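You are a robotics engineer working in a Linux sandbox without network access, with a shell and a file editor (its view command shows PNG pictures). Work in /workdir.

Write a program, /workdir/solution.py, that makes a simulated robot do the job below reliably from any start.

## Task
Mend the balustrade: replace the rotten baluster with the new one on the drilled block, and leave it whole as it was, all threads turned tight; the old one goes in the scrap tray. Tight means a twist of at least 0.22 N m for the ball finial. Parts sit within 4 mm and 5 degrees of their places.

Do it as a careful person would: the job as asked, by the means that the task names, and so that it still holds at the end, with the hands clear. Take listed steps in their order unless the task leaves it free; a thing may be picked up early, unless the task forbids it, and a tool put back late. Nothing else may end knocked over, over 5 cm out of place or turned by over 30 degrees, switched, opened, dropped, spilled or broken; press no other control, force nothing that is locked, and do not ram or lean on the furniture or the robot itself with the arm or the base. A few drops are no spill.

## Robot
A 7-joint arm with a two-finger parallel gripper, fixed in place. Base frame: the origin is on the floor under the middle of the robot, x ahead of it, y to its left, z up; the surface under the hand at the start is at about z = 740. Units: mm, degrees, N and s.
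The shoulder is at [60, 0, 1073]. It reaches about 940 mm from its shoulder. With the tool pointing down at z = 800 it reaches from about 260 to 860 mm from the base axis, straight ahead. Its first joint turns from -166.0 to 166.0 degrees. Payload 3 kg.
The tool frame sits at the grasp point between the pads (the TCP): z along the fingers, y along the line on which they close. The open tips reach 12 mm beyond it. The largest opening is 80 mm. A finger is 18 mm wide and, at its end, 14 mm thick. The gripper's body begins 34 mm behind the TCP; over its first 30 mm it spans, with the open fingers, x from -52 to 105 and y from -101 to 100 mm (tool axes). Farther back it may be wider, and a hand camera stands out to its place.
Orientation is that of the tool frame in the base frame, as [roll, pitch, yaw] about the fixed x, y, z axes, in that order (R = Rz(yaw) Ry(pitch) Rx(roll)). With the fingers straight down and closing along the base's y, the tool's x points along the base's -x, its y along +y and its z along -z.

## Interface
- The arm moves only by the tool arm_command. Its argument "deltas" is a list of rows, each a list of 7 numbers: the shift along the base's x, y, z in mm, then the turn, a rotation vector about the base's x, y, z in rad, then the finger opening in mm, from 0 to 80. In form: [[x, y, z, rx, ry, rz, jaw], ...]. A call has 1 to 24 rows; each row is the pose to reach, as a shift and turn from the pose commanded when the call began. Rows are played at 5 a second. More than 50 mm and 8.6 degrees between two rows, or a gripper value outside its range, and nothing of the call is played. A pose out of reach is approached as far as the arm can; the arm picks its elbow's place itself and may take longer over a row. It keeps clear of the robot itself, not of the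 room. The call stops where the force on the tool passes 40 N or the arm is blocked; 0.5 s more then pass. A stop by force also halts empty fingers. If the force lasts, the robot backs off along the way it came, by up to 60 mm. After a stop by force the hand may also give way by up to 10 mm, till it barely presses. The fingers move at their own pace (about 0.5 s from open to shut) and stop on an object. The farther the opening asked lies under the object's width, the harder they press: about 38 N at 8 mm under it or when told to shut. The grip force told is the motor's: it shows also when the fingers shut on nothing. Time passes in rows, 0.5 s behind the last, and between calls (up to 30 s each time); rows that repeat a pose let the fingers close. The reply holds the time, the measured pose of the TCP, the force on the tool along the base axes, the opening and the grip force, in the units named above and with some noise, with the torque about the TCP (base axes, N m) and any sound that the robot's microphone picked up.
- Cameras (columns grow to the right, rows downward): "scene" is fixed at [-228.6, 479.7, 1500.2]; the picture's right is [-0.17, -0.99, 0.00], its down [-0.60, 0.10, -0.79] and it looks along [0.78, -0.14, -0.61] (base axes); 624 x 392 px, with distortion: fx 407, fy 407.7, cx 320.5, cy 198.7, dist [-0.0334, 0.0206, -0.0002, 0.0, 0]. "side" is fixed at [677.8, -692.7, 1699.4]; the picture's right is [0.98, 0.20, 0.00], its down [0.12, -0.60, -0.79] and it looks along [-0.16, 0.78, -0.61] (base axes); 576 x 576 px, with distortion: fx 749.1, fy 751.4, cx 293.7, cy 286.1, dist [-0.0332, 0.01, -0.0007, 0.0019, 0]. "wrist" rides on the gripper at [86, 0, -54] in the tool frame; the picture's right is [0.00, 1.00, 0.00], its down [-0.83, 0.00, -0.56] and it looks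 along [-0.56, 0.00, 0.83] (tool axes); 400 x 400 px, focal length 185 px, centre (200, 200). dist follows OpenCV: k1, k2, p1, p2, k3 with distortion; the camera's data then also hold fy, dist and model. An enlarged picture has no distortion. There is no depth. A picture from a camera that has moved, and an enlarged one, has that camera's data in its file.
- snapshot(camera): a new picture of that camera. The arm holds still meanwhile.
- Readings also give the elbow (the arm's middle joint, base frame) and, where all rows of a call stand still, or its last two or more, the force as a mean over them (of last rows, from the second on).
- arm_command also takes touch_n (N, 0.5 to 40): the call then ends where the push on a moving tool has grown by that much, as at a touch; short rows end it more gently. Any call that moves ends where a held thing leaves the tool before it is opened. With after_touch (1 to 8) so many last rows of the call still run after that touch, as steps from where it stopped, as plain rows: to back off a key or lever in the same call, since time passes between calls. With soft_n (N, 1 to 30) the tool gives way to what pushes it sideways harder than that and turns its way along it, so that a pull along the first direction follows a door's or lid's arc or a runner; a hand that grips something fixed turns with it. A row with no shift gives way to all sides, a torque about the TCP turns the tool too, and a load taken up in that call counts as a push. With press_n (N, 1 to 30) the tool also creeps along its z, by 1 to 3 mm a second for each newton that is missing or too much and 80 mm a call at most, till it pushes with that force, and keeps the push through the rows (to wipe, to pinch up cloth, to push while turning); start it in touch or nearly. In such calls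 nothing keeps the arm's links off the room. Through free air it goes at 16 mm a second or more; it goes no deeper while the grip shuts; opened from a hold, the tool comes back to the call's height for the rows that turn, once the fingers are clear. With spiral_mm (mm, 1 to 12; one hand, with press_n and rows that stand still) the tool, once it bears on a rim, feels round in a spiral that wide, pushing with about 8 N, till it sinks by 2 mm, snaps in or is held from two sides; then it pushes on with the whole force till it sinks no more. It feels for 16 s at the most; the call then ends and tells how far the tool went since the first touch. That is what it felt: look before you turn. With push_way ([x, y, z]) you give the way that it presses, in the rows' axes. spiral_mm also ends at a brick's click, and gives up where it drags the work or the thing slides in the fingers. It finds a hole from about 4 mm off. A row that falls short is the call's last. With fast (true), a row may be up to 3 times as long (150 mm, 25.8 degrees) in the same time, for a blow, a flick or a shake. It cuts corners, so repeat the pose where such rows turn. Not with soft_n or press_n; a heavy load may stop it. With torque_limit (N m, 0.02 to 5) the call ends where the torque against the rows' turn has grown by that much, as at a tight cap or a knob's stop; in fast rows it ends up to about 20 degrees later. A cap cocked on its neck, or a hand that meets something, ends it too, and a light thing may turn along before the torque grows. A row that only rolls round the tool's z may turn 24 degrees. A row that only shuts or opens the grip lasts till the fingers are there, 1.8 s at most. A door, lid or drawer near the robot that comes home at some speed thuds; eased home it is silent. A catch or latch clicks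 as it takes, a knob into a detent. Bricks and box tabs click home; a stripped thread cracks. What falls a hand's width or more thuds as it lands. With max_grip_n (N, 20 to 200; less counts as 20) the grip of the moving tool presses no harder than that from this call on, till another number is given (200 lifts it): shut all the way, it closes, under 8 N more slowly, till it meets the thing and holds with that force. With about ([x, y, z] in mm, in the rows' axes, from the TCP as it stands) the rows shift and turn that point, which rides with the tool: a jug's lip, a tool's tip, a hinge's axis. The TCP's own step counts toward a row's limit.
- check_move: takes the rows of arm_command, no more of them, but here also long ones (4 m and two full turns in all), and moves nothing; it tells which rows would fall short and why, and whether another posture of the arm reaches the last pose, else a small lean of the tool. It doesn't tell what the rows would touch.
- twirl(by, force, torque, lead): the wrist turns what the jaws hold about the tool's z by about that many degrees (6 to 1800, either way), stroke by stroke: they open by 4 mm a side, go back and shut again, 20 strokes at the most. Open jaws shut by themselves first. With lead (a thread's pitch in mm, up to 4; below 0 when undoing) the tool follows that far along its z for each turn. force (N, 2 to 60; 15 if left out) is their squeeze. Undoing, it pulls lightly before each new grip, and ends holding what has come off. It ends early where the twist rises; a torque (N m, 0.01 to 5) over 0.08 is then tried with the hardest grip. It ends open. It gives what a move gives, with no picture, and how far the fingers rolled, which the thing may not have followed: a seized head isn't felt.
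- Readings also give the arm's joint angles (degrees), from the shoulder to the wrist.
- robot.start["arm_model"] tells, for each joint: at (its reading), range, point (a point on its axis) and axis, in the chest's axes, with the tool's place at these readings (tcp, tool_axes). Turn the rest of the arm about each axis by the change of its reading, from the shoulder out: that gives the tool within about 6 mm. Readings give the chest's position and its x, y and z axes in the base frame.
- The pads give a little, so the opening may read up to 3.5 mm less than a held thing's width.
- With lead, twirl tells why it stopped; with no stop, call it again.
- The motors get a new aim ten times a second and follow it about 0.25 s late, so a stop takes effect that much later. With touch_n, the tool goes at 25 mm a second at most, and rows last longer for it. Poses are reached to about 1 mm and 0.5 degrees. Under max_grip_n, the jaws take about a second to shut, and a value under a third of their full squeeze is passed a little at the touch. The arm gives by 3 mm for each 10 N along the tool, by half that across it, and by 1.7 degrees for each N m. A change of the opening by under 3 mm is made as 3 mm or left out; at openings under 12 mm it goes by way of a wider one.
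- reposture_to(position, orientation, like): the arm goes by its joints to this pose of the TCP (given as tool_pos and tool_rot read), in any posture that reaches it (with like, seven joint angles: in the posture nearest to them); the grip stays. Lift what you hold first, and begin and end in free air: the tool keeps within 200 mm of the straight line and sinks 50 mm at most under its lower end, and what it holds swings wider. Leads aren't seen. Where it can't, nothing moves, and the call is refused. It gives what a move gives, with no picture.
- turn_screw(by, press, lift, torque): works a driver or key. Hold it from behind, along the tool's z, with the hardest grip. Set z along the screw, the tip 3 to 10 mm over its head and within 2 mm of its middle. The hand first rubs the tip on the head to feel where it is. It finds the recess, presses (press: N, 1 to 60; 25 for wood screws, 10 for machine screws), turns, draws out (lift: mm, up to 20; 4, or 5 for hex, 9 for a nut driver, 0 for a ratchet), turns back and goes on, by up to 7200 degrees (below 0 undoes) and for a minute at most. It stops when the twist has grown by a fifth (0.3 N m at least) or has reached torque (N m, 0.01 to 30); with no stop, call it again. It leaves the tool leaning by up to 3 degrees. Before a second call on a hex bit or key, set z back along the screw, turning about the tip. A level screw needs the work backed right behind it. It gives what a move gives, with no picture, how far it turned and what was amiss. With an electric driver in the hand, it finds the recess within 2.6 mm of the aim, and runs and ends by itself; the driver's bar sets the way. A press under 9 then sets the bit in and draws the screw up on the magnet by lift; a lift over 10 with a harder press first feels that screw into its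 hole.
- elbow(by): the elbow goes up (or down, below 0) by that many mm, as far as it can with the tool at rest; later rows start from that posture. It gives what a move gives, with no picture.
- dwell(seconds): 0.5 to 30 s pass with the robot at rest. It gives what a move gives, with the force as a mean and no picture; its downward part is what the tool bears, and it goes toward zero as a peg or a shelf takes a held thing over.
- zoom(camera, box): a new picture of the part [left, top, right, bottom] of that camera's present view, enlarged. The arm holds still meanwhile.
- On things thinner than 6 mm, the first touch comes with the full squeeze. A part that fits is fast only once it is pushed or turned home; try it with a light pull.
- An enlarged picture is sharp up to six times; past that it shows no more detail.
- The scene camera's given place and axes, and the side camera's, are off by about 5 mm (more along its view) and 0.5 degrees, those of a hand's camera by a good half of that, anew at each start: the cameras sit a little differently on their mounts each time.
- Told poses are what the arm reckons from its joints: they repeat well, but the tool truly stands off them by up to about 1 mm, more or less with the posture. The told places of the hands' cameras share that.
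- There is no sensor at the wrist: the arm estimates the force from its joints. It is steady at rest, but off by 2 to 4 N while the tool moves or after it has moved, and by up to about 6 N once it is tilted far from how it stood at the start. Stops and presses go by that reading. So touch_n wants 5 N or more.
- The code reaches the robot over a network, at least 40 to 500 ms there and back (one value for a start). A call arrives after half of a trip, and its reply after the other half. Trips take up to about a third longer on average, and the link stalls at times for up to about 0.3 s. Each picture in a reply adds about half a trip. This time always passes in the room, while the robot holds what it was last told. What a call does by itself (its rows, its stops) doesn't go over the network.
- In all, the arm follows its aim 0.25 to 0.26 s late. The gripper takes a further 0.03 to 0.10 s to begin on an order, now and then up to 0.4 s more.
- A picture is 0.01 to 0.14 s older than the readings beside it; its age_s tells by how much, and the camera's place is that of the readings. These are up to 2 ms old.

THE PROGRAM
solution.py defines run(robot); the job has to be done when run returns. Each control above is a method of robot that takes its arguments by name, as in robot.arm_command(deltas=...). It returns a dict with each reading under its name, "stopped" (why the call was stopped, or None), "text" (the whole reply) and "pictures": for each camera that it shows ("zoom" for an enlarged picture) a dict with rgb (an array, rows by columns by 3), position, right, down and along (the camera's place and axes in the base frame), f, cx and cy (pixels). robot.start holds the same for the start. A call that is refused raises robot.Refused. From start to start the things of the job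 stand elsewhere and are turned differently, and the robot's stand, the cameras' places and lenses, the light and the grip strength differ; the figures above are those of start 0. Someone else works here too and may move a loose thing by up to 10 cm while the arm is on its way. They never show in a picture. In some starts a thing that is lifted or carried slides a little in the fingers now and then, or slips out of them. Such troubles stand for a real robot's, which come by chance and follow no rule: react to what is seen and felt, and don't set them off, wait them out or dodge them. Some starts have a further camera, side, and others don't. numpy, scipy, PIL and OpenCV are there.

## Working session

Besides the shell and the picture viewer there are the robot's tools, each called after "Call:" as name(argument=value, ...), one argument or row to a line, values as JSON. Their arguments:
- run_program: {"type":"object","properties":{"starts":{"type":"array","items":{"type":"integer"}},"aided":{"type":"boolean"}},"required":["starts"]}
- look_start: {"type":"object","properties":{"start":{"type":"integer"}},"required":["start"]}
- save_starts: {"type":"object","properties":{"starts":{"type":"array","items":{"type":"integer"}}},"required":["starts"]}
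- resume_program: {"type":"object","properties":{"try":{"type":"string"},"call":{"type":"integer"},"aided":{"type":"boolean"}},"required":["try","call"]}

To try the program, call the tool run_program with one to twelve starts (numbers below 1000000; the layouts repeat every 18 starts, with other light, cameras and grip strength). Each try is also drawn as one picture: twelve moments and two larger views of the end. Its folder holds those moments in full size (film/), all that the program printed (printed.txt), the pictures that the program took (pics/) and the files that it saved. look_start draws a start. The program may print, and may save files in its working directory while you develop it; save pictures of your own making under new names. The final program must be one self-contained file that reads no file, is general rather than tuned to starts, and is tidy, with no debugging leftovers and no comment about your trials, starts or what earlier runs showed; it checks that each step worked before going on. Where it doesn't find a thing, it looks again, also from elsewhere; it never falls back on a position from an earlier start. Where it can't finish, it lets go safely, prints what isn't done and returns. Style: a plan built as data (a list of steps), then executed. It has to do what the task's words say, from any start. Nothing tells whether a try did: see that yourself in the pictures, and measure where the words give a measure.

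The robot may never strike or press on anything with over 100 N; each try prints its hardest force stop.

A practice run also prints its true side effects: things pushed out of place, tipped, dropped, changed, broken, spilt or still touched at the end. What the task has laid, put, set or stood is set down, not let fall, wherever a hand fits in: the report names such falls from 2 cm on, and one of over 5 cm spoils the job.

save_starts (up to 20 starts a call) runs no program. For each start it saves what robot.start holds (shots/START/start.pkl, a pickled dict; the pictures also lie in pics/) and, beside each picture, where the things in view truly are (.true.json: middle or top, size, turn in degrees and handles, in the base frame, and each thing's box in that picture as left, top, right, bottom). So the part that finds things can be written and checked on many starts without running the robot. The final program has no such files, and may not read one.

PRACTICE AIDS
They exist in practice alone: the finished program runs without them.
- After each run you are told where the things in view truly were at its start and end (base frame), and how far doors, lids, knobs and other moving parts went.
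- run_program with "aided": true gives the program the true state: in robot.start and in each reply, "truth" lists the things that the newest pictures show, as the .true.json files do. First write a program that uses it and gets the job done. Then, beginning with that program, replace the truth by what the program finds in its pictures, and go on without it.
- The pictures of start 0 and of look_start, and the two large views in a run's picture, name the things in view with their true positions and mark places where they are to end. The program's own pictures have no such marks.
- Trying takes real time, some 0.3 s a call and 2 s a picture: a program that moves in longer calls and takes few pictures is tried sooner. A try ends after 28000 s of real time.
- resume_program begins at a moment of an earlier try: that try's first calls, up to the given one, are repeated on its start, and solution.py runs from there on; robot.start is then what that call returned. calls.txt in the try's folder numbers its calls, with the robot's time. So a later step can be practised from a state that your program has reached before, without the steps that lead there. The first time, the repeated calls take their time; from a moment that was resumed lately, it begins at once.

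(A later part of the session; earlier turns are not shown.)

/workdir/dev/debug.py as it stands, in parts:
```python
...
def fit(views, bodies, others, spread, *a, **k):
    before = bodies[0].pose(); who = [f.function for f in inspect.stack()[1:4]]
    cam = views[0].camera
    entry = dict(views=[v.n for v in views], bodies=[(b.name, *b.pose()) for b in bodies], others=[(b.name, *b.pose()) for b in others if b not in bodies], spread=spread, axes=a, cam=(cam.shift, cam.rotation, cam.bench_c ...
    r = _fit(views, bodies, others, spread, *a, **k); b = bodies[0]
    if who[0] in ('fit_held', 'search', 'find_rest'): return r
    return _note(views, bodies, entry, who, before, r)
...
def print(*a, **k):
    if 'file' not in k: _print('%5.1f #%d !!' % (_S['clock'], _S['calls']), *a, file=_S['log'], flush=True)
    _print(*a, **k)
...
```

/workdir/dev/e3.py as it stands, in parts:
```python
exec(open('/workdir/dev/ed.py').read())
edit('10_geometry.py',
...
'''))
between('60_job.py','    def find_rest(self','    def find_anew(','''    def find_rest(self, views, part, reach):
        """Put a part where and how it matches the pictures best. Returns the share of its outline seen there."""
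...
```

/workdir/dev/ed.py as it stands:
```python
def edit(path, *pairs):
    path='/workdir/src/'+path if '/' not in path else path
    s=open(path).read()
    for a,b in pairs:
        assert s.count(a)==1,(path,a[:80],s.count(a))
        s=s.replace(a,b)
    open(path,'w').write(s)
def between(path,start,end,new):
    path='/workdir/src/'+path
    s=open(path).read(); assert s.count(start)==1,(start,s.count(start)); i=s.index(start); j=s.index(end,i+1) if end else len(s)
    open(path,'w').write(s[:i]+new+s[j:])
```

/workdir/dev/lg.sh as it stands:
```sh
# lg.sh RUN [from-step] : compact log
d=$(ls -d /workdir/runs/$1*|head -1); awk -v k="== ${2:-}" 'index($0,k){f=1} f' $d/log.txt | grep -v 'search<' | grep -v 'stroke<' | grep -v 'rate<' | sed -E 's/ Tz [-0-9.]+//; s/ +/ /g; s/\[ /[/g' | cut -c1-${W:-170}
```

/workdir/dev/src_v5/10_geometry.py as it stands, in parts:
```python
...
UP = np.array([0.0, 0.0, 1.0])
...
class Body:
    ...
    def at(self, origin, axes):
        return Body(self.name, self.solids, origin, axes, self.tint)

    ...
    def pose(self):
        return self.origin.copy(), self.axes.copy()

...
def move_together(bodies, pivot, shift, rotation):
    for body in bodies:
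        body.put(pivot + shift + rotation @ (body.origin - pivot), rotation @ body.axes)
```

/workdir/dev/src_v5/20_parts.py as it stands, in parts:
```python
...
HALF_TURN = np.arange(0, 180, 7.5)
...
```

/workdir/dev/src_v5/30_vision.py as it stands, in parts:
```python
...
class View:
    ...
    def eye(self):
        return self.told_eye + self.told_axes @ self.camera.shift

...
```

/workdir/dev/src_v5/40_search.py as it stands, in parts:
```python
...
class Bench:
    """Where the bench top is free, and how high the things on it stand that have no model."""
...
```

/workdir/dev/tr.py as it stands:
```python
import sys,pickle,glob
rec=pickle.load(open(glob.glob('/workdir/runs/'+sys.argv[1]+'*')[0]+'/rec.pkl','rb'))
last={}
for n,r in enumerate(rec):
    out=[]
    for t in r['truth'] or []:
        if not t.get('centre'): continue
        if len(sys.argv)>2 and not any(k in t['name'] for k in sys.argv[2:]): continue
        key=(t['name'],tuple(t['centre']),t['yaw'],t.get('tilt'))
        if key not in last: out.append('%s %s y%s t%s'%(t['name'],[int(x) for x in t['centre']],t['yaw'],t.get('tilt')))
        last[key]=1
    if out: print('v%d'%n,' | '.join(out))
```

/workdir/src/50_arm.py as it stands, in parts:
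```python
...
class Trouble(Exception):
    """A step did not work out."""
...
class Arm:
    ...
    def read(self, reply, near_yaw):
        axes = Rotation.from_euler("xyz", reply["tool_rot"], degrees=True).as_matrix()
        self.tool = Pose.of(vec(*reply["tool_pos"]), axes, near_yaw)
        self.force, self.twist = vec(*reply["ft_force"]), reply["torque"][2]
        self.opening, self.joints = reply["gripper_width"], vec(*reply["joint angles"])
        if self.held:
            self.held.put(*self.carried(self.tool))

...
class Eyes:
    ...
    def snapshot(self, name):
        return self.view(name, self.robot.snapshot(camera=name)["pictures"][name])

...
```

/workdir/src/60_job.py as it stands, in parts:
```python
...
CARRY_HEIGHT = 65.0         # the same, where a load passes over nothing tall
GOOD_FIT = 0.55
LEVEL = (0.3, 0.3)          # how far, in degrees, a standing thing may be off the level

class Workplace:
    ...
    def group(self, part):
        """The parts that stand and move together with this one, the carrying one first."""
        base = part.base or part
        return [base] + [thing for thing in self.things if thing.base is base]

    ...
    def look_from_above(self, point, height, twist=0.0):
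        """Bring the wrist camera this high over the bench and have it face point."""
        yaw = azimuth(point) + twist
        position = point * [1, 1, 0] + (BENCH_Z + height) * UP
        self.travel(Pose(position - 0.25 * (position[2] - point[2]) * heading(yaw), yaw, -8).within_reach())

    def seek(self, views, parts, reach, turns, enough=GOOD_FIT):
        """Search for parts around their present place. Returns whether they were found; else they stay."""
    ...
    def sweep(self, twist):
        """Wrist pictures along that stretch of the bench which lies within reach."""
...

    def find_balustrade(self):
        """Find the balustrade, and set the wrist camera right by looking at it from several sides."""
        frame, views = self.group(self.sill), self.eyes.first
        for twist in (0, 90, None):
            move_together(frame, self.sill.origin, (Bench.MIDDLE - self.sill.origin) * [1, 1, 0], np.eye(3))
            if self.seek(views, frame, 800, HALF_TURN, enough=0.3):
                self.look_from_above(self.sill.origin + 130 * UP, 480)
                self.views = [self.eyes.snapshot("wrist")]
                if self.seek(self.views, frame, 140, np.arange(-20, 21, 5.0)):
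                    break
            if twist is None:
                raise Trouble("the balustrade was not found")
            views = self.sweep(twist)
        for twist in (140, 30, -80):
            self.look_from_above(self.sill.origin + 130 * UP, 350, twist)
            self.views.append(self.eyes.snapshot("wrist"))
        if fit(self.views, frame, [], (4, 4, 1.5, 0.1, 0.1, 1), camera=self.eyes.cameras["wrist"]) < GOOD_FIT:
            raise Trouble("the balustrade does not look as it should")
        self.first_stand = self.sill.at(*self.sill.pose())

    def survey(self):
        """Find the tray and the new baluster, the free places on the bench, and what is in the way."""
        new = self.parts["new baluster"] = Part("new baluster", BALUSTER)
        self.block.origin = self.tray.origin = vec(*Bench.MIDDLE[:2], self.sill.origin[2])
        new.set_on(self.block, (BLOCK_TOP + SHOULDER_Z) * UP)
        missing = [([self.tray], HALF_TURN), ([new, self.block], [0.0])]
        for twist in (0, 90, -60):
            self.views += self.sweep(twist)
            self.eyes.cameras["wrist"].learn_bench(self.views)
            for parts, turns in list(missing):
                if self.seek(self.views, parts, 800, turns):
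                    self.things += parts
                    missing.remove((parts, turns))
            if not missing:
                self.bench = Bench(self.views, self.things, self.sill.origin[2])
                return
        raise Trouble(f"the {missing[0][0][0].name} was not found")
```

View /workdir/dev/m.png

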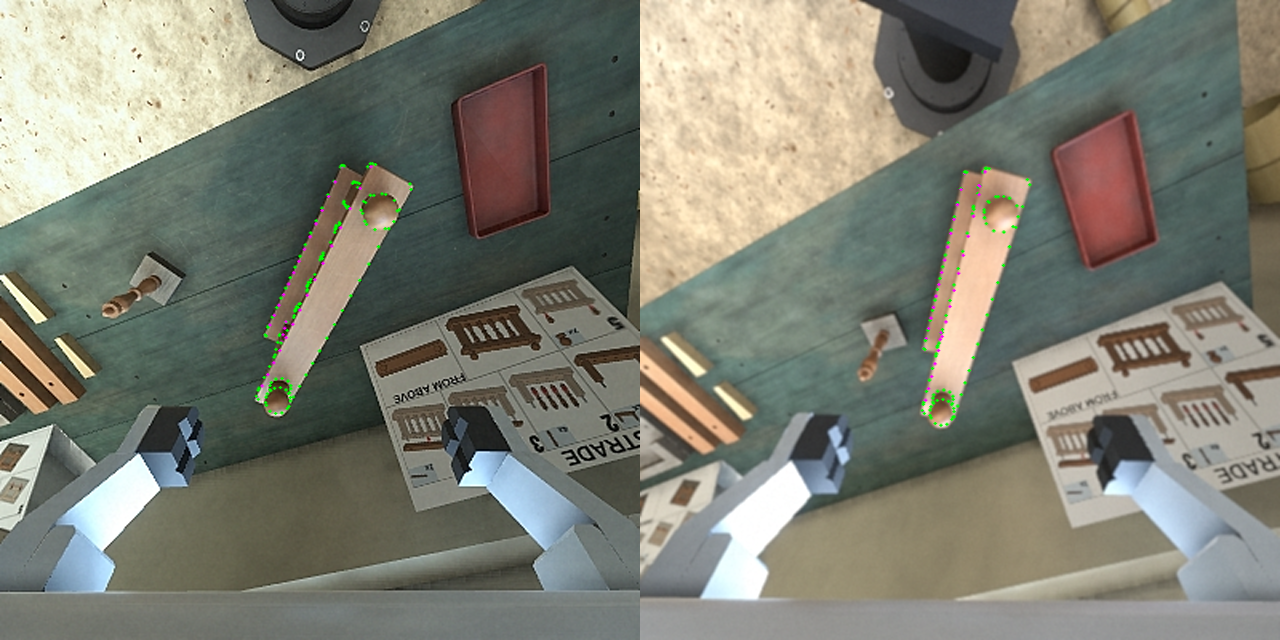

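```bash
cd /workdir && python3 - <<'E'
exec(open('/workdir/dev/ed.py').read())
between('60_job.py','    def find_balustrade(self):','    def survey(self):','''    def size_up(self, frame):
        """Look at the balustrade from several sides, and set the wrist camera right by it. Returns whether it is there."""
        camera = self.eyes.cameras["wrist"]
        self.look_from_above(self.sill.origin + 130 * UP, 480)
        self.views = [self.eyes.snapshot("wrist")]
        if not self.seek(self.views, frame, 140, np.arange(-20, 21, 5.0), ROUGH_FIT):
            return False
        for twist in (140, 30, -80):
            self.look_from_above(self.sill.origin + 130 * UP, 350, twist)
            self.views.append(self.eyes.snapshot("wrist"))
        if fit(self.views, frame, [], (4, 4, 1.5, 0.1, 0.1, 1), camera=camera) > GOOD_FIT:
            return True
        camera.shift, camera.rotation = np.zeros(3), np.eye(3)
        return False

    def find_balustrade(self):
        """Find the balustrade in the first pictures, or else by going along the bench."""
        frame = self.group(self.sill)
        for twist in (None, 0, 90):
            views = self.eyes.first if twist is None else self.sweep(twist)
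            move_together(frame, self.sill.origin, (Bench.MIDDLE - self.sill.origin) * [1, 1, 0], np.eye(3))
            if self.seek(views, frame, 800, HALF_TURN, ROUGH_FIT) and self.size_up(frame):
                self.first_stand = self.sill.at(*self.sill.pose())
                return
        raise Trouble("the balustrade was not found")

''')
edit('60_job.py',('GOOD_FIT = 0.55\n','GOOD_FIT, ROUGH_FIT = 0.55, 0.25    # shares of an outline seen; the rough one does till the camera is set right\n'))
E
W=190 sh dev/lg.sh 068_start218 9 | head -40;  python3 dev/tr.py 068_start218 | tail -3 | cut -c1-200; grep -E "choose parking|check_hold<set_down" runs/068_start218/log.txt | cut -c1-150
```

```text
674.5 #290 == 9 put the drilled rail back
676.7 #291 hop<travel<look_from_above 7 [729.9 176.4 1059.3] F [0.6 -1.4 -1.6] w 42.0 J -5 33 30 76 -22 80 -43 sw -19
676.7 #292 fit42 confirm<locate v44 sill 5 0.87 [728.2 182.4 739.9] yaw 156.3 tilt 0.0 d [0.1 -0.5 0.2] 
676.7 #293 fit43 confirm<check_balusters v45 baluster 1 0.83 [802.2 150. 840.8] yaw 156.3 tilt 0.2 d [-0.2 0.2 -0.1] 
676.7 #293 fit44 confirm<check_balusters v45 baluster 1 0.84 [752.7 171.6 841. ] yaw 156.3 tilt 0.2 d [-0.2 0.1 0.1] 
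676.7 #293 fit45 confirm<check_balusters v45 new baluster 1 0.82 [703.7 193. 841. ] yaw 156.3 tilt 0.1 d [0.2 -0.3 0. ] 
676.7 #293 fit46 confirm<check_balusters v45 baluster 1 0.84 [654. 215. 841.1] yaw 156.3 tilt 0.2 d [-0.1 0.1 0.1] 
676.7 #294 choose reach_for 21 [48.4 -0. 0. ]
684.2 #295 hop<travel<reach_for 24 [246.8 513.6 943.2] F [-0.7 -0.9 -1.5] w 62.1 J 21 14 49 126 -15 44 33 sw -12
685.6 #296 hop<travel<reach_for 3 [246.6 512.6 904.8] F [0.4 -2.2 -2.3] w 62.1 J 24 19 45 127 -21 40 36 sw -15
685.6 #297 fit47 confirm<locate v46 drilled rail 1 0.96 [279.6 549.9 746.8] yaw 48.4 tilt 0.0 d [-0.3 -0.5 -0.3] 
688.2 #298 hop<reach_for<take 6 [280.1 550.5 796. ] F [-0.7 -2.4 -0.6] w 62.1 J 35 38 32 115 -35 35 43 sw -23
690.7 #299 reach_for<take<put_rail_back 9 {'touch_n': 8} [279.6 549.7 766.4] F [0. -0.6 -0.8] w 62.1 stopped in row 6: the force on the tool changed by as much as was asked; the commanded po
691.9 #300 reach_for<take<put_rail_back 4 {'touch_n': 8} [279.7 549.7 766.3] F [0.5 -1.8 -1.6] w 62.1 stopped in row 2: the force on the tool changed by as much as was asked; the commanded p
693.2 #301 move<reach_for<take 2 [279.3 550.4 797. ] F [-0.7 -1.9 -2.5] w 62.1 J 35 38 32 115 -34 35 42 sw -22
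693.2 #302 check uld meet the robot's body; short by 0.0 mm and 47.0 degrees; another posture of the arm reaches the last pose)
693.2 #302 choose reach_for 21 [228.4 0. -0. ]
699.3 #303 hop<travel<reach_for 23 [312.8 587.5 904.9] F [0.1 -0.9 -2.5] w 62.1 J 12 51 65 103 -53 63 -130 sw -48
699.3 #304 fit48 confirm<locate v47 drilled rail 1 0.07 [276.3 548.3 746.9] yaw 48.1 tilt 0.0 d [-3.3 -1.6 0. ] 
699.3 #306 check nd (1 is at the shoulder); short by 2.0 mm and 84.0 degrees; another posture of the arm reaches the last pose)
699.3 #307 choose reach_for -12 [228.1 0. 0. ]
705.4 #308 hop<travel<reach_for 16 [313.3 588.1 1220.1] F [0.6 -0.2 -2.2] w 62.1 J 14 36 79 73 -36 96 -142 sw -46
707.6 #309 reposture [36.9, 19.1, 37.9, 75.3, -11.7, 89.3, -154.8] None
709.6 #310 reposture [61.9, 15.9, 6.0, 75.6, -1.7, 88.4, -160.6] None
713.9 #311 hop<travel<reach_for 17 [301.5 518.2 904.7] F [-0.6 -1.2 0.7] w 62.1 J 60 17 5 122 -2 40 -161 sw -1
713.9 #312 fit49 confirm<locate v49 drilled rail 1 0.93 [267.9 481.4 746.9] yaw 48.1 tilt 0.0 d [0.1 0.3 0. ] 
716.4 #313 hop<reach_for<take 6 [268.3 481.8 796.6] F [-0.3 -1.6 -1.2] w 62.1 J 62 25 3 131 -4 23 -158 sw -2
718.2 #314 reach_for<take<put_rail_back 9 {'touch_n': 8} [268. 481.4 782.5] F [-1.3 -0.8 -0.9] w 62.1 stopped in row 4: the force on the tool changed by as much as was asked; the commanded p
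719.5 #315 reach_for<take<put_rail_back 7 {'touch_n': 8} [267.9 481.1 782.4] F [-1. -0.9 0. ] w 62.1 stopped in row 2: the force on the tool changed by as much as was asked; the commanded po
720.5 #316 move<reach_for<take 1 [267.2 481.2 796.7] F [0. -0.8 -2.5] w 62.1 J 61 25 5 131 -4 23 -158 sw -2
720.5 #317 choose reach_for -11 [48.1 0. -0. ]
726.5 #318 hop<travel<reach_for 23 [234.3 444.2 904.2] F [-0.9 -0.3 -2.7] w 62.1 J 91 4 -22 141 2 34 19 sw 1
726.5 #319 fit50 confirm<locate v50 drilled rail 1 0.97 [267.1 481.4 746.8] yaw 48.2 tilt 0.0 d [-0.8 0. -0. ] 
729.1 #320 hop<reach_for<take 6 [267.2 481.5 796.7] F [-0.7 -1.9 -1.9] w 62.1 J 85 26 -17 131 17 24 6 sw 9
730.9 #321 reach_for<take<put_rail_back 9 {'touch_n': 8} [266.9 481.5 782. ] F [0. -1.3 -0.8] w 62.1 stopped in row 4: the force on the tool changed by as much as was asked; the commanded po
732.2 #322 reach_for<take<put_rail_back 7 {'touch_n': 8} [267. 481.3 781.9] F [-0.2 -1. 0.4] w 62.1 stopped in row 2: the force on the tool changed by as much as was asked; the commanded pos
733.2 #323 move<reach_for<take 1 [267.3 481.9 797. ] F [0.2 -0.5 -2.6] w 62.1 J 85 26 -16 131 17 24 6 sw 8
733.2 #324 choose reach_for -69 [228.2 0. 0. ]
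739.1 #325 hop<travel<reach_for 23 [301.1 519.2 905.3] F [-0.1 -2.4 -2.4] w 62.1 J 52 17 13 122 -7 40 -158 sw -4
739.1 #326 fit51 confirm<locate v51 drilled rail 1 0.93 [267.8 481.3 746.8] yaw 48.1 tilt 0.0 d [0.7 -0.1 -0. ] 
311.7 #125    choose parking 171 [43.3  9.8 -0.6]
324.9 #128 fit9 check_hold<set_down v16 first finial 1 0.94 [539.1 449.1 823.3] yaw 129.8 tilt 1.6 d [-0.7 -1.3  0.4] 
472.7 #196    choose parking 153 [161.4  -0.3   0.1]
483.5 #198 fit18 check_hold<set_down v22 second finial 1 0.96 [481.1 368.2 824.7] yaw 104.1 tilt 0.1 d [ 1.  -2.1  1.5] 
512.8 #214    choose parking 110 [161.3  -0.2  -0.1]
518.5 #216 fit22 check_hold<set_down v25 handrail 1 0.80 [ 779.2 -110.9  806.3] yaw 160.8 tilt 0.4 d [-0.8 -1.4  0.1] 
547.8 #231    choose parking 111 [48.2  0.2 -0. ]
558.5 #234 fit26 check_hold<set_down v28 drilled rail 1 0.96 [280.5 550.  802.2] yaw 48.4 tilt 0.5 d [ 0.3 -0.1 -0.1] 
```

View /workdir/runs/068_start218/film.png

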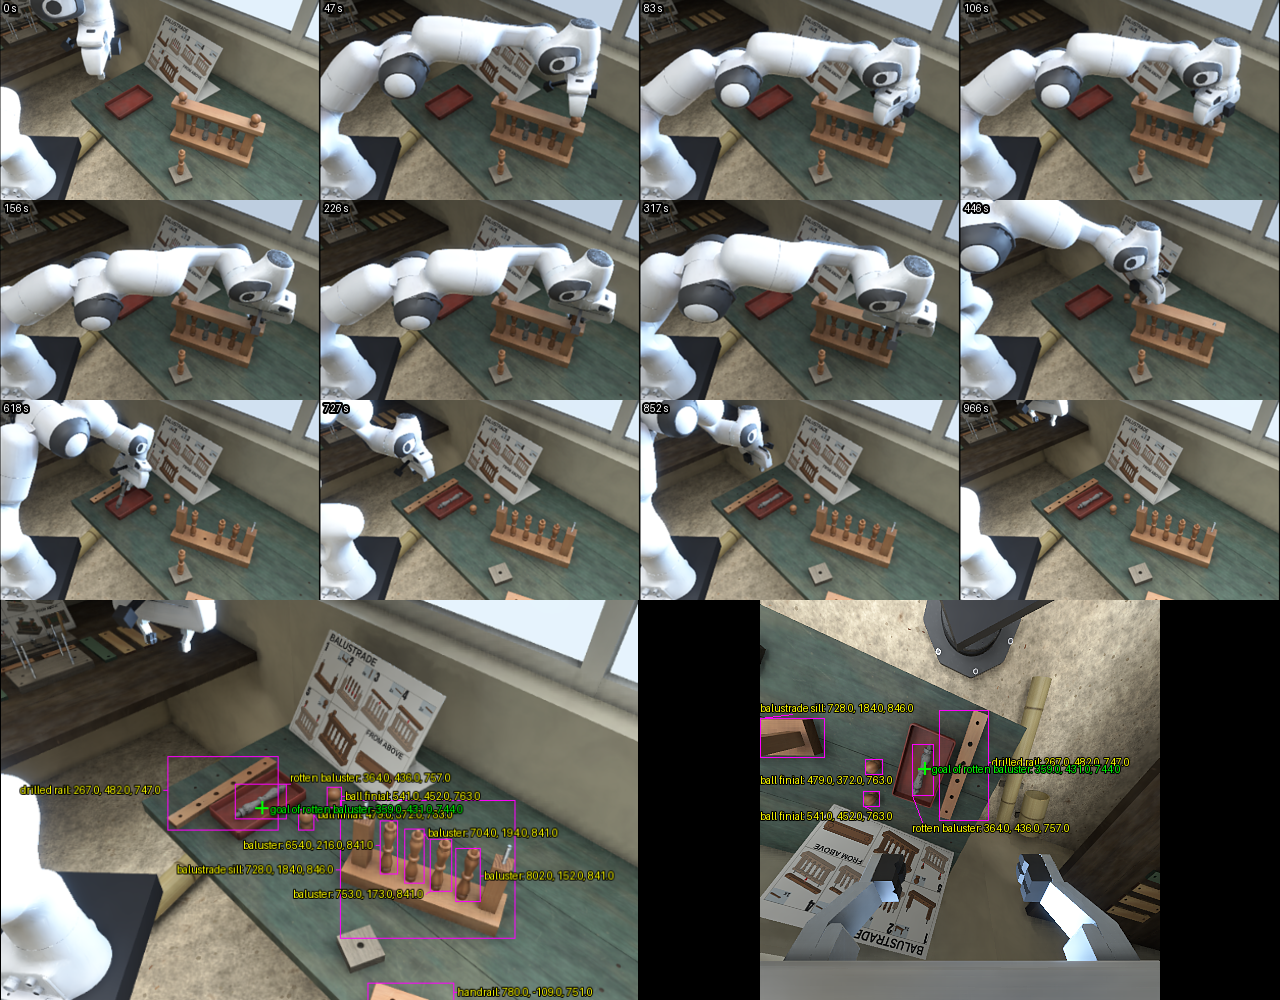

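```bash
cd /workdir && grep -E -B1 "slipped" runs/068_start21[67]/log.txt | cut -c19-200; W=190 sh dev/lg.sh 068_start217 11 | grep -v look_from | head -44;  grep -E "check_hold<set_down" runs/068_start217/log.txt | cut -c1-150
```

```text
log.txt-351.1 #172    hop<lift<_l 5  [605.9 265.5 994.8] F [-0.3 -0.2 -0.5] Tz 0.04 w 40.1 stopped in row 5: the held thing left the tool; the commanded pose is now the measured one 
log.txt:351.1 #172 !! lift the handrail off: the handrail slipped out

log.txt-506.0 #228    pull<lift<_l 9 {'touch_n': 9} [782.6 309.9 979.9] F [ 0.6  0.4 -0.3] Tz -0.21 w 40.0 stopped in row 9: the held thing left the tool; the commanded pose is now t
log.txt:506.0 #228 !! lift the handrail off: the handrail slipped out

log.txt-760.3 #362    hop<travel<sight_guides 24  [740.9  61.3 842.4] F [ 0.9 -1.3  1.5] Tz -0.23 w 40.2 stopped in row 5: the held thing left the tool; the commanded pose is now the
log.txt:760.3 #362 !! put the handrail back: the handrail slipped out
846.5 #396 == 11 screw the second finial tight
846.5 #397 choose reach_for 62 [116.5 10. 0. ]
854.1 #398 hop<travel<reach_for 24 [582.6 355. 1037.6] F [3.6 0.6 1.5] w 52.1 J 40 14 -9 105 12 57 -76 sw 3
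857.5 #399 hop<travel<reach_for 14 [565.4 360.2 833. ] F [0.2 0.6 2.9] w 52.1 J 38 31 -4 111 19 36 -97 sw 4
857.5 #400 fit276 confirm<locate v72 second finial 1 0.97 [560. 369.4 770.2] yaw 51.8 tilt 0.0 d [-0.3 -0.7 1.1] 
858.8 #401 hop<reach_for<take 2 [563.3 363. 811.8] F [0.9 0.6 1.4] w 52.1 J 39 34 -4 111 21 34 -98 sw 4
861.6 #402 reach_for<take<fetch 9 {'touch_n': 8} [560.2 369.1 770.2] F [0.9 0.4 2.3] w 52.1 J 38 39 -2 109 22 31 -99 sw 4
861.6 #403 fit277 confirm<reach_for v73 second finial 1 0.95 [560. 369.2 769.6] yaw 51.8 tilt 0.2 d [0. -0.2 -0.7] 
862.7 #404 move<reach_for<take 1 [560.1 369.4 769.3] F [0. -0.6 2.5] w 52.1 J 38 39 -2 109 22 31 -99 sw 4
865.1 #405 take<fetch<screw_on 8 {'max_grip_n': 200} [559.8 369.3 769.3] F [2.4 -0.1 1. ] w 32.7 J 37 39 -2 109 22 30 -99 sw 4
866.9 #406 pull<lift<_l 5 {'touch_n': 9} [560. 369.2 783.7] F [0.2 -0.2 -1. ] w 32.7 J 38 37 -2 110 22 32 -99 sw 4
870.9 #407 hop<travel<sight_guides 16 [719.2 427.2 1005.6] F [-1.3 1.7 1.6] w 32.7 J 33 52 -5 49 14 77 -86 sw 6
870.9 #408 fit278 confirm<locate v74 sill 7 0.90 [783.3 307.8 740. ] yaw 118.5 tilt 0.2 d [0.1 -1.6 -0.1] 
870.9 #409 fit279 sight_guides<start_thread v75 guides 1 0.77 [782.6 308.5 740. ] yaw 118.5 tilt 0.2 d [-0.7 0.7 0. ] 
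872.1 #410 hop<hover<start_thread 1 [717.9 426.9 987.1] F [0.3 0.4 1. ] w 32.7 J 33 51 -5 53 14 74 -86 sw 6
872.1 #411 fit280 check_hold<hover v76 second finial 1 0.96 [717.7 426.5 987. ] yaw 48.4 tilt 1.0 d [-0.3 -0.2 -0.3] 
873.6 #412 move<hover<start_thread 1 [718.1 426.9 986.2] F [1.5 1.2 2.1] w 32.7 J 32 51 -4 54 15 73 -87 sw 6
875.1 #413 start_thread<screw_on<f 4 {'touch_n': 8} [718. 427. 980.7] F [-0.6 -2. 7.3] w 32.7 J 34 51 -7 54 17 73 -88 sw 8
879.9 #414 screw_on<f<g 21 [717.8 426. 980. ] F [1.1 -1.4 8.5] w 32.7 J 56 57 -40 54 22 74 73 sw 36
880.7 #415 move<start_thread<screw_on 1 [717.8 426.1 980. ] F [1.7 -0.8 5.4] w 32.7 J 55 57 -40 54 22 74 73 sw 36
881.6 #416 move<comes_away<start_thread 1 [717.7 426.1 980.4] F [2.1 -0.4 1.6] w 32.7 J 55 57 -39 54 22 74 73 sw 36
882.4 #417 move<comes_away<start_thread 1 [717.9 425.9 980. ] F [1.6 -1.1 5.8] w 32.7 J 55 57 -39 54 22 74 73 sw 36
883.4 #418 let_go<start_thread<screw_on 1 [717.9 425.9 978. ] F [2.7 0. 4. ] w 51.6 J 55 57 -39 54 22 74 73 sw 36
883.4 #418 choose reach_for -1 [223. 0. 0.]
889.2 #419 hop<travel<reach_for 24 [704.7 417.7 1023.8] F [2.8 1.1 -0.1] w 51.6 heard: thud J 34 48 -4 52 7 80 -113 sw 5
892.1 #420 hop<travel<reach_for 10 [705.2 418.8 1043.5] F [0.6 -0.1 1. ] w 51.6 J 30 47 4 51 -2 81 -189 sw -3
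892.1 #421 fit281 confirm<locate v77 sill 8 0.81 [782.6 308.7 739.2] yaw 118.5 tilt 0.2 d [-0. 0.2 -0.8] 
892.1 #421 fit282 confirm<locate v77 second finial 1 0.16 [717. 428.1 976.9] yaw 118.5 tilt 0.1 d [-1. 1.3 -0.1] 
905.4 #425 hop<locate<reach_for 24 [705.8 418.3 1042.8] F [0.5 -0.7 1.7] w 51.6 J 31 48 3 50 -2 81 -189 sw -3
906.6 #426 hop<reach_for<grip_ball 2 [717.7 427.6 1019. ] F [0.6 -0.8 0.1] w 51.6 J 31 55 3 41 -3 83 -189 sw -4
909.5 #427 reach_for<grip_ball<spin_down 9 {'touch_n': 8} [718.4 427.5 977.2] F [2. 2.1 2.2] w 51.6 J 30 54 4 48 -3 77 -188 sw -3
909.5 #428 fit283 confirm<reach_for v80 second finial 1 0.34 [714.5 424.4 978.6] yaw 118.6 tilt 0.2 d [-3.6 -3.3 1.5] 
911.0 #429 move<reach_for<grip_ball 3 [717.9 427.5 1019.3] F [1.1 0.3 -0.5] w 51.6 J 31 55 4 41 -3 84 -189 sw -4
911.0 #429 choose reach_for -3 [223. 0. 0.]
912.1 #430 hop<travel<reach_for 2 [705.8 419.7 1041.9] F [0.1 -0.4 0.3] w 51.6 J 30 48 5 49 -3 82 -188 sw -4
912.1 #431 fit284 confirm<locate v81 sill 8 0.80 [782.6 309. 739.1] yaw 118.5 tilt 0.2 d [-0.2 -0.8 -0.1] 
912.1 #431 fit285 confirm<locate v81 second finial 1 0.14 [717.6 430.2 976.8] yaw 118.5 tilt 0.2 d [-0.4 3.2 -0.1] 
925.2 #435 hop<locate<reach_for 24 [705.7 419.7 1042. ] F [-0.5 1.4 1.1] w 51.6 J 31 48 3 50 -2 81 -189 sw -2
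926.4 #436 hop<reach_for<grip_ball 2 [718.4 426.7 1019.2] F [1.6 0.2 1. ] w 51.6 J 31 54 3 41 -2 83 -189 sw -3
929.2 #437 reach_for<grip_ball<spin_down 9 {'touch_n': 8} [718.7 427. 977.2] F [0.2 -0.8 1.8] w 51.6 J 31 54 3 49 -2 76 -188 sw -3
929.2 #438 fit286 confirm<reach_for v84 second finial 1 0.30 [717.4 431.5 977.8] yaw 118.5 tilt 0.2 d [-1.2 4.2 0.9] 
930.7 #439 move<reach_for<grip_ball 3 [717.8 427.5 1018.6] F [1.6 0.1 -0.4] w 51.6 J 31 55 3 41 -3 83 -188 sw -3
930.7 #439 choose reach_for -4 [223. 0. 0.]
931.7 #440 hop<travel<reach_for 2 [705.7 419.4 1041.7] F [1.6 -0.3 0. ] w 51.6 J 30 48 4 50 -3 81 -188 sw -3
330.3 #142 fit9 check_hold<set_down v16 first finial 1 0.96 [319.6 528.5 824.9] yaw 69.2 tilt 0.7 d [-0.2 -1.6  1.4] 
480.5 #213 fit18 check_hold<set_down v22 second finial 1 0.96 [561.4 368.5 810.9] yaw 51.9 tilt 0.9 d [  1.5  -2.  -12.2] 
570.5 #254 fit124 check_hold<set_down v32 handrail 1 0.80 [739.4  48.8 806.6] yaw -176.4 tilt 0.2 d [ 0.  -1.3 -0.4] 
606.8 #273 fit128 check_hold<set_down v35 drilled rail 1 0.97 [198.8 430.2 802. ] yaw 132.0 tilt 0.2 d [-0.7 -0.1  0.4] 
```

View /workdir/runs/068_start217/film.png

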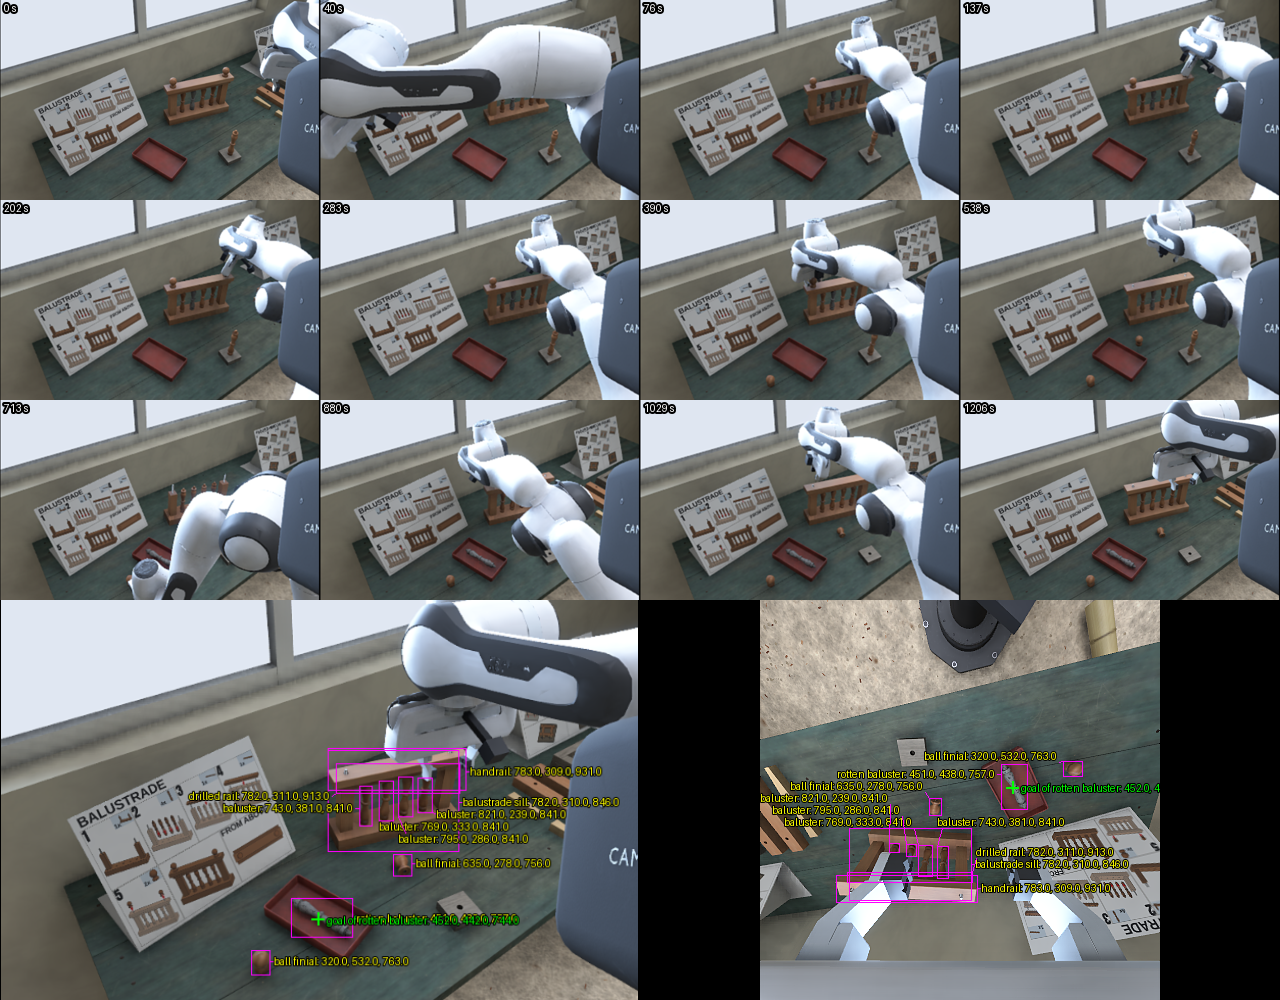

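```bash
cd /workdir && cat > dev/th.py <<'E'
import glob,re,sys
def vecs(l): return [[float(x) for x in m.split()] for m in re.findall(r'\[([-0-9. ]+)\]',l)]
for d in sorted(sum((glob.glob('/workdir/runs/%s*'%p) for p in sys.argv[1:]),[])):
    L=open(d+'/log.txt').read().split('\n')
    for i,l in enumerate(L):
        if 'check_hold<hover' in l and 'finial' in l:
            fin=vecs(l)[0]; tool=vecs(L[i-1])[0]; off=fin[2]-tool[2]
            g=[x for x in L[i-4:i] if 'guides 1' in x]; z0=vecs(g[-1])[0][2] if g else 740
            top=z0+202+28.6+7.5; out=[]
            for x in L[i+1:i+12]:
                if 'choose' in x or 'fit' in x[:22]: break
                if 'hover' in x: continue
                v=vecs(x)
                if len(v)>1: out.append('%s%.1f/%.0f'%('*' if 'stopped' in x else '',v[0][2]+off-top,v[1][2]))
            print(d[-8:],g[-1].split('guides 1')[1][:5] if g else '', ' '.join(out))
E
python3 dev/th.py 068 067 057; W=200 sh dev/lg.sh 068_start219 10 | sed -n '12,200p' | grep -v look_from | head -50 | cut -c1-180
```

```text
start117  0.79 0.5/4 -0.1/3 -0.5/5 -0.5/4 -0.5/-3 -0.5/2 -1.6/1
start117  0.79 1.6/4 0.8/4 0.3/5 0.3/3 0.3/-3 0.3/2 -0.6/1
start120  0.79 *2.4/2 *2.4/2 1.8/9 1.2/7 1.2/5 1.2/0 1.2/4 1.0/1
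start120  0.70 *2.2/0 1.6/6 0.9/10 0.9/8 0.9/1 0.9/8 0.9/2
start121  0.77 1.0/3 0.8/4 0.9/2 0.9/-2 0.9/2 -0.6/0
start121  0.79 1.4/2 0.7/3 0.4/4 0.4/2 0.4/-6 0.3/-1 0.7/0
start122  0.79 *0.4/2 -0.2/4 -0.7/4 -0.7/0 -0.7/-7 -0.7/-2 -0.5/-0
start122  0.81 *0.4/2 -0.3/6 -1.0/7 -1.0/5 -0.9/-4 -0.9/1 -0.9/1
start123  0.75 -0.2/-1 -0.7/3 -1.0/0 -1.0/-2 -1.1/-10 -1.2/-4 -0.9/-3
start123  0.73 -0.3/-3 -1.1/-2 -1.6/-2 -1.6/-4 -1.0/-12 -1.4/-6 -1.4/-2
start124  0.75 0.0/4 -0.8/3 -1.0/2 -1.0/0 -1.0/-7 -0.9/-2 -0.9/-0
start125  0.79 *3.5/2 *3.0/3 2.3/10 1.8/12 1.8/10 1.8/3 1.8/10 1.8/3
start127  0.73 0.6/4 0.1/6 0.6/2 0.6/-4 0.6/1 -0.6/-1
start127  0.75 1.1/5 0.6/4 0.6/1 0.6/-4 0.6/1 -0.7/-0
start128  0.73 0.3/5 -0.5/5 -0.7/5 -0.7/1 -0.7/-6 -0.7/-1 -0.6/1
start128  0.70 0.6/4 0.7/4 0.7/3 0.8/-2 0.8/3 0.7/0
start130  0.79 1.0/6 0.5/6 0.1/8 0.1/4 0.0/-4 0.1/2 -1.1/0
start130  0.79 0.4/2 -0.3/2 -0.6/6 -0.6/2 -0.7/-5 -0.7/-2 -0.6/1
start131  0.79 *2.0/2 1.4/10 1.3/7 1.3/3 1.4/-3 1.3/3 1.4/-1
start131  0.79 2.8/4 2.2/7 1.8/7 1.8/5 1.9/-2 1.8/3 1.8/-1
start132  0.79 0.2/2 -0.4/4 -0.7/6 -0.7/5 -0.7/-5 -0.9/-1 -0.8/1
start133  0.81 0.1/2 -0.1/6 0.0/2 -0.4/-6 -0.4/-2 -0.2/1
start133  0.70 -0.9/0 -1.2/3 -1.8/2 -1.8/-2 -1.9/-7 -1.9/-2 -1.8/0
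start134  0.73 -1.2/1 -1.6/-0 -1.7/-2 -1.6/-8 -1.7/-6 -1.6/1
start134  0.79 -0.0/3 -0.6/4 -1.0/2 -1.1/0 -1.2/-7 -1.2/-2 -1.0/-0
start209  0.75 0.3/2 -0.3/2 -0.3/3 -0.3/-0 -0.2/-4 -0.3/-0 -0.4/-1
start209  0.81 0.2/2 -0.1/1 -0.5/0 -0.5/-2 -0.5/-8 -0.5/-2 -0.7/-2
start210  0.79 0.8/4 -0.0/3 -0.0/3 -0.0/1 -0.0/-4 -0.0/2 -1.3/0
start210  0.79 0.7/2 0.3/3 -0.1/2 -0.1/1 -0.2/-6 -0.2/-1 -1.6/-1
start211  0.75 0.3/3 0.1/1 0.1/-0 0.1/-7 0.2/-4 0.4/-1
start211  0.70 1.2/5 0.8/4 -0.0/5 -0.0/1 -0.0/-4 -0.0/1 0.2/1
start212  0.79 *0.3/2 -0.3/4 -0.7/4 -0.7/1 -0.8/-4 -0.8/1 -0.9/1
start212  0.79 0.9/6 0.4/6 0.2/6 0.2/5 0.1/-2 0.0/5 -0.9/1
start214  0.70 0.9/4 0.3/3 -0.2/4 -0.2/1 -0.1/-3 -0.1/1 -1.1/-1
start214  0.73 0.2/4 -0.4/2 -1.1/4 -1.1/1 -0.4/-7 -0.9/-2 -0.8/1
start215  0.75 0.5/6 0.3/6 -0.5/5 -0.5/3 -0.5/-4 -0.5/3 -0.5/0
start215  0.50 0.9/6 0.5/6 -0.0/6 0.1/2 0.1/-6 0.1/0 0.2/1
start216  0.75 1.4/6 1.2/6 0.6/2 0.7/1 0.4/-4 0.3/1 0.4/-3
start216  0.79 0.0/1 -0.4/2 -0.7/3 -0.7/0 -0.8/-7 -0.8/-2 -0.7/-1
start217  0.77 2.5/7 1.8/8 1.8/5 2.2/2 1.8/6 -0.2/4
start219  0.79 1.7/5 1.2/6 0.3/5 0.3/2 0.3/-3 0.3/2 0.3/-0
start219  0.79 0.1/4 -0.1/5 -0.7/5 -0.8/3 -0.8/-7 -0.8/-2 -0.7/-0
start220  0.75 *1.5/2 0.9/7 0.5/6 0.5/4 0.5/-4 0.3/1 -1.5/2
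start220  0.75 1.7/4 1.2/9 0.8/6 0.8/4 0.8/-3 0.8/2 -0.3/-0
553.1 #284 hop<travel<sight_guides 22 [487.6 590.1 1060.2] F [1.2 1. -2.9] w 50.1 J 53 34 1 69 -1 75 -3 sw 0
553.1 #285 fit55 confirm<locate v54 sill 6 0.82 [466.5 556.3 739.7] yaw 148.4 tilt 0.1 d [0.1 0.2 0.2] 
553.1 #286 fit56 sight_guides<seat v55 guides 1 0.85 [466.3 556.1 739.7] yaw 148.4 tilt 0.1 d [-0.2 -0.2 -0. ] 
556.4 #287 hop<hover<seat 12 [466.4 556. 972.2] F [0.4 1.7 -3.1] w 49.9 J 41 30 14 91 -8 58 -89 sw -8
556.4 #288 fit57 check_hold<hover v56 handrail 1 0.80 [467. 556.9 968.3] yaw 148.0 tilt 0.3 d [0.5 0.9 -0.1] 
558.0 #289 move<hover<seat 1 [466. 555.3 972.6] F [0. 1.4 -2.9] w 49.9 J 41 30 14 91 -8 58 -89 sw -8
562.6 #290 seat<put_rail_back<f 20 {'touch_n': 12} [465.9 555.1 960.5] F [-1.4 3.1 -0.4] w 49.9 J 42 31 14 92 -9 57 -88 sw -8
562.6 #291 fit58 check_hold<enter v57 handrail 1 0.80 [466.6 556.1 956.4] yaw 148.2 tilt 2.0 d [0.1 0.1 -0.1] 
565.1 #292 pull<seat<put_rail_back 5 {'touch_n': 9} [465.9 555.5 972.5] F [-2.1 1.6 -3.3] w 49.9 J 41 30 14 91 -8 59 -89 sw -8
568.1 #293 hop<travel<sight_guides 12 [487.2 589.6 1061. ] F [-1.6 2.5 -3.3] w 49.9 J 54 34 0 70 0 74 -4 sw 0
568.1 #294 fit59 confirm<locate v58 sill 6 0.77 [466.5 556. 739.8] yaw 148.4 tilt 0.1 d [0.3 -0.1 0.1] 
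568.1 #295 fit60 sight_guides<seat v59 guides 1 0.87 [466.5 555.8 739.7] yaw 148.4 tilt 0.1 d [-0.1 -0.2 -0. ] 
571.5 #296 hop<hover<seat 12 [466.5 554.7 973.1] F [-0.5 0. -2.7] w 49.9 J 42 30 13 91 -6 58 -90 sw -7
571.5 #297 fit61 check_hold<hover v60 handrail 1 0.80 [467. 555.6 968.8] yaw 147.9 tilt 0.2 d [-0.1 -0.1 -0.2] 
573.1 #298 move<hover<seat 1 [466.1 555.1 973. ] F [-1.4 0.3 -2.9] w 49.9 J 42 30 13 91 -6 58 -91 sw -7
577.9 #299 seat<put_rail_back<f 21 {'touch_n': 12} [466.2 555.2 960.9] F [-0.3 3.8 0.2] w 49.9 J 42 30 13 92 -7 57 -90 sw -7
577.9 #300 fit62 check_hold<enter v61 handrail 1 0.80 [466.3 556.1 956.9] yaw 148.4 tilt 1.9 d [-0.5 -0.1 0.2] 
580.4 #301 pull<seat<put_rail_back 5 {'touch_n': 9} [466.3 554.6 973. ] F [-0.5 0.3 -2.9] w 49.9 J 41 30 14 91 -6 58 -91 sw -7
583.5 #302 hop<travel<sight_guides 12 [487.9 588.8 1060.5] F [0.8 0.7 -2.7] w 49.9 J 53 34 1 70 -1 74 -4 sw 0
583.5 #303 fit63 confirm<locate v62 sill 6 0.85 [466.4 555.7 739.6] yaw 148.4 tilt 0.1 d [-0.1 -0.1 -0.1] 
583.5 #304 fit64 sight_guides<seat v63 guides 1 0.86 [466.6 555.9 739.6] yaw 148.2 tilt 0.1 d [0.2 0.2 -0. ] 
586.9 #305 hop<hover<seat 12 [466.6 555.5 972.6] F [0.3 0.9 -2.5] w 49.9 J 40 30 15 91 -5 58 -91 sw -8
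586.9 #306 fit65 check_hold<hover v64 handrail 1 0.80 [466.7 556.6 968.6] yaw 147.9 tilt 0.2 d [0.1 0.1 -0. ] 
588.4 #307 move<hover<seat 1 [465.5 555.7 972.5] F [0.9 1.5 -2.5] w 49.9 J 40 30 15 91 -5 58 -91 sw -8
593.0 #308 seat<put_rail_back<f 20 {'touch_n': 12} [465.8 555.3 961. ] F [0.4 0.2 0.9] w 49.9 J 41 31 14 92 -6 57 -91 sw -8
593.0 #309 fit66 check_hold<enter v65 handrail 1 0.80 [466.1 556.5 956.8] yaw 148.3 tilt 1.8 d [0.1 0.2 -0.1] 
595.7 #310 pull<seat<put_rail_back 5 {'touch_n': 9} [465.2 555.8 972.9] F [0. -0.9 -3.5] w 49.9 J 40 30 15 91 -5 59 -91 sw -8
599.0 #311 hop<travel<sight_guides 12 [487.5 588.9 1060.5] F [-1. 2. -2.3] w 49.9 J 54 34 0 70 0 75 -4 sw 0
599.0 #312 fit67 confirm<locate v66 sill 6 0.81 [466.8 556.3 739.9] yaw 148.3 tilt 0.1 d [0.2 0.3 0.3] 
599.0 #313 fit68 sight_guides<seat v67 guides 1 0.84 [466.5 556. 739.9] yaw 148.4 tilt 0.1 d [-0.3 -0.3 -0.1] 
602.3 #314 hop<hover<seat 12 [467.7 554.3 972.7] F [0.3 1.6 -4.3] w 49.9 J 39 30 16 91 -4 59 -92 sw -8
602.3 #315 fit69 check_hold<hover v68 handrail 1 0.80 [467.8 555.6 968.7] yaw 148.1 tilt 0.2 d [-0. -0. 0.1] 
604.0 #316 move<hover<seat 1 [467.8 554.2 972.8] F [0.2 1.5 -4.6] w 49.9 J 39 30 16 91 -4 59 -92 sw -8
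608.6 #317 seat<put_rail_back<f 20 {'touch_n': 12} [467.9 553.8 960.6] F [-0.5 2.3 0.3] w 49.9 J 41 31 13 91 -4 57 -92 sw -7
608.6 #318 fit70 check_hold<enter v69 handrail 1 0.80 [467.9 555. 956.8] yaw 148.3 tilt 2.0 d [-0.1 -0. 0.3] 
611.0 #319 pull<seat<put_rail_back 5 {'touch_n': 9} [468.2 553.9 973.2] F [-0.3 1.1 -2.6] w 49.9 J 40 30 14 91 -3 59 -93 sw -7
611.0 #319 !! put the handrail back: the handrail did not go into its place
611.0 #320 choose parking 70 [39.2 5.2 -0.2]
617.2 #321 hop<travel<set_down 24 [179.1 630.3 843.4] F [-0.6 0.6 -1.8] w 49.9 J 77 32 2 109 -8 34 47 sw -2
618.4 #322 hop<travel<set_down 3 [178.9 630.1 809.6] F [-1.2 2.2 -1.7] w 49.9 J 77 36 2 108 -9 31 47 sw -2
618.4 #323 fit71 check_hold<set_down v70 handrail 1 0.80 [180. 631.9 805.9] yaw 39.4 tilt 0.3 d [-0.1 2.2 0.1] 
619.9 #324 move<set_down<recover 1 [178.6 627.9 804.3] F [0.1 2. -1.8] w 49.9 J 77 36 2 109 -9 31 47 sw -2
623.1 #325 set_down<recover<g 10 {'touch_n': 6} [179.1 628.4 754.7] F [0.4 2.2 2.8] w 49.9 J 77 43 1 106 -10 26 48 sw -2
624.5 #326 let_go<release<set_down 1 [179. 628.2 754.8] F [-0.5 1.1 0. ] w 74.1 J 78 43 1 106 -10 27 48 sw -2
625.9 #327 move<release<set_down 4 [175.4 625.9 797.5] F [0.1 2.2 -0.4] w 74.1 J 77 37 2 109 -9 30 48 sw -2
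626.9 #328 recover<g<attempt 1 [175.2 625.9 797.5] F [-0.7 2. -0.7] w 80.0 J 77 37 2 109 -9 29 48 sw -2
628.2 #329 move<recover<g 4 [172.5 622.5 842. ] F [0.9 0.8 -1.3] w 80.0 J 77 31 2 111 -9 33 48 sw -2
628.2 #329 == 10 put the handrail back
628.2 #330 choose reach_for 14 [39.4 -0. 0. ]
629.8 #331 hop<travel<reach_for 4 [142. 598. 905.1] F [-0.7 1.8 -2.3] w 74.1 J 75 21 6 115 -4 43 45 sw -2
```

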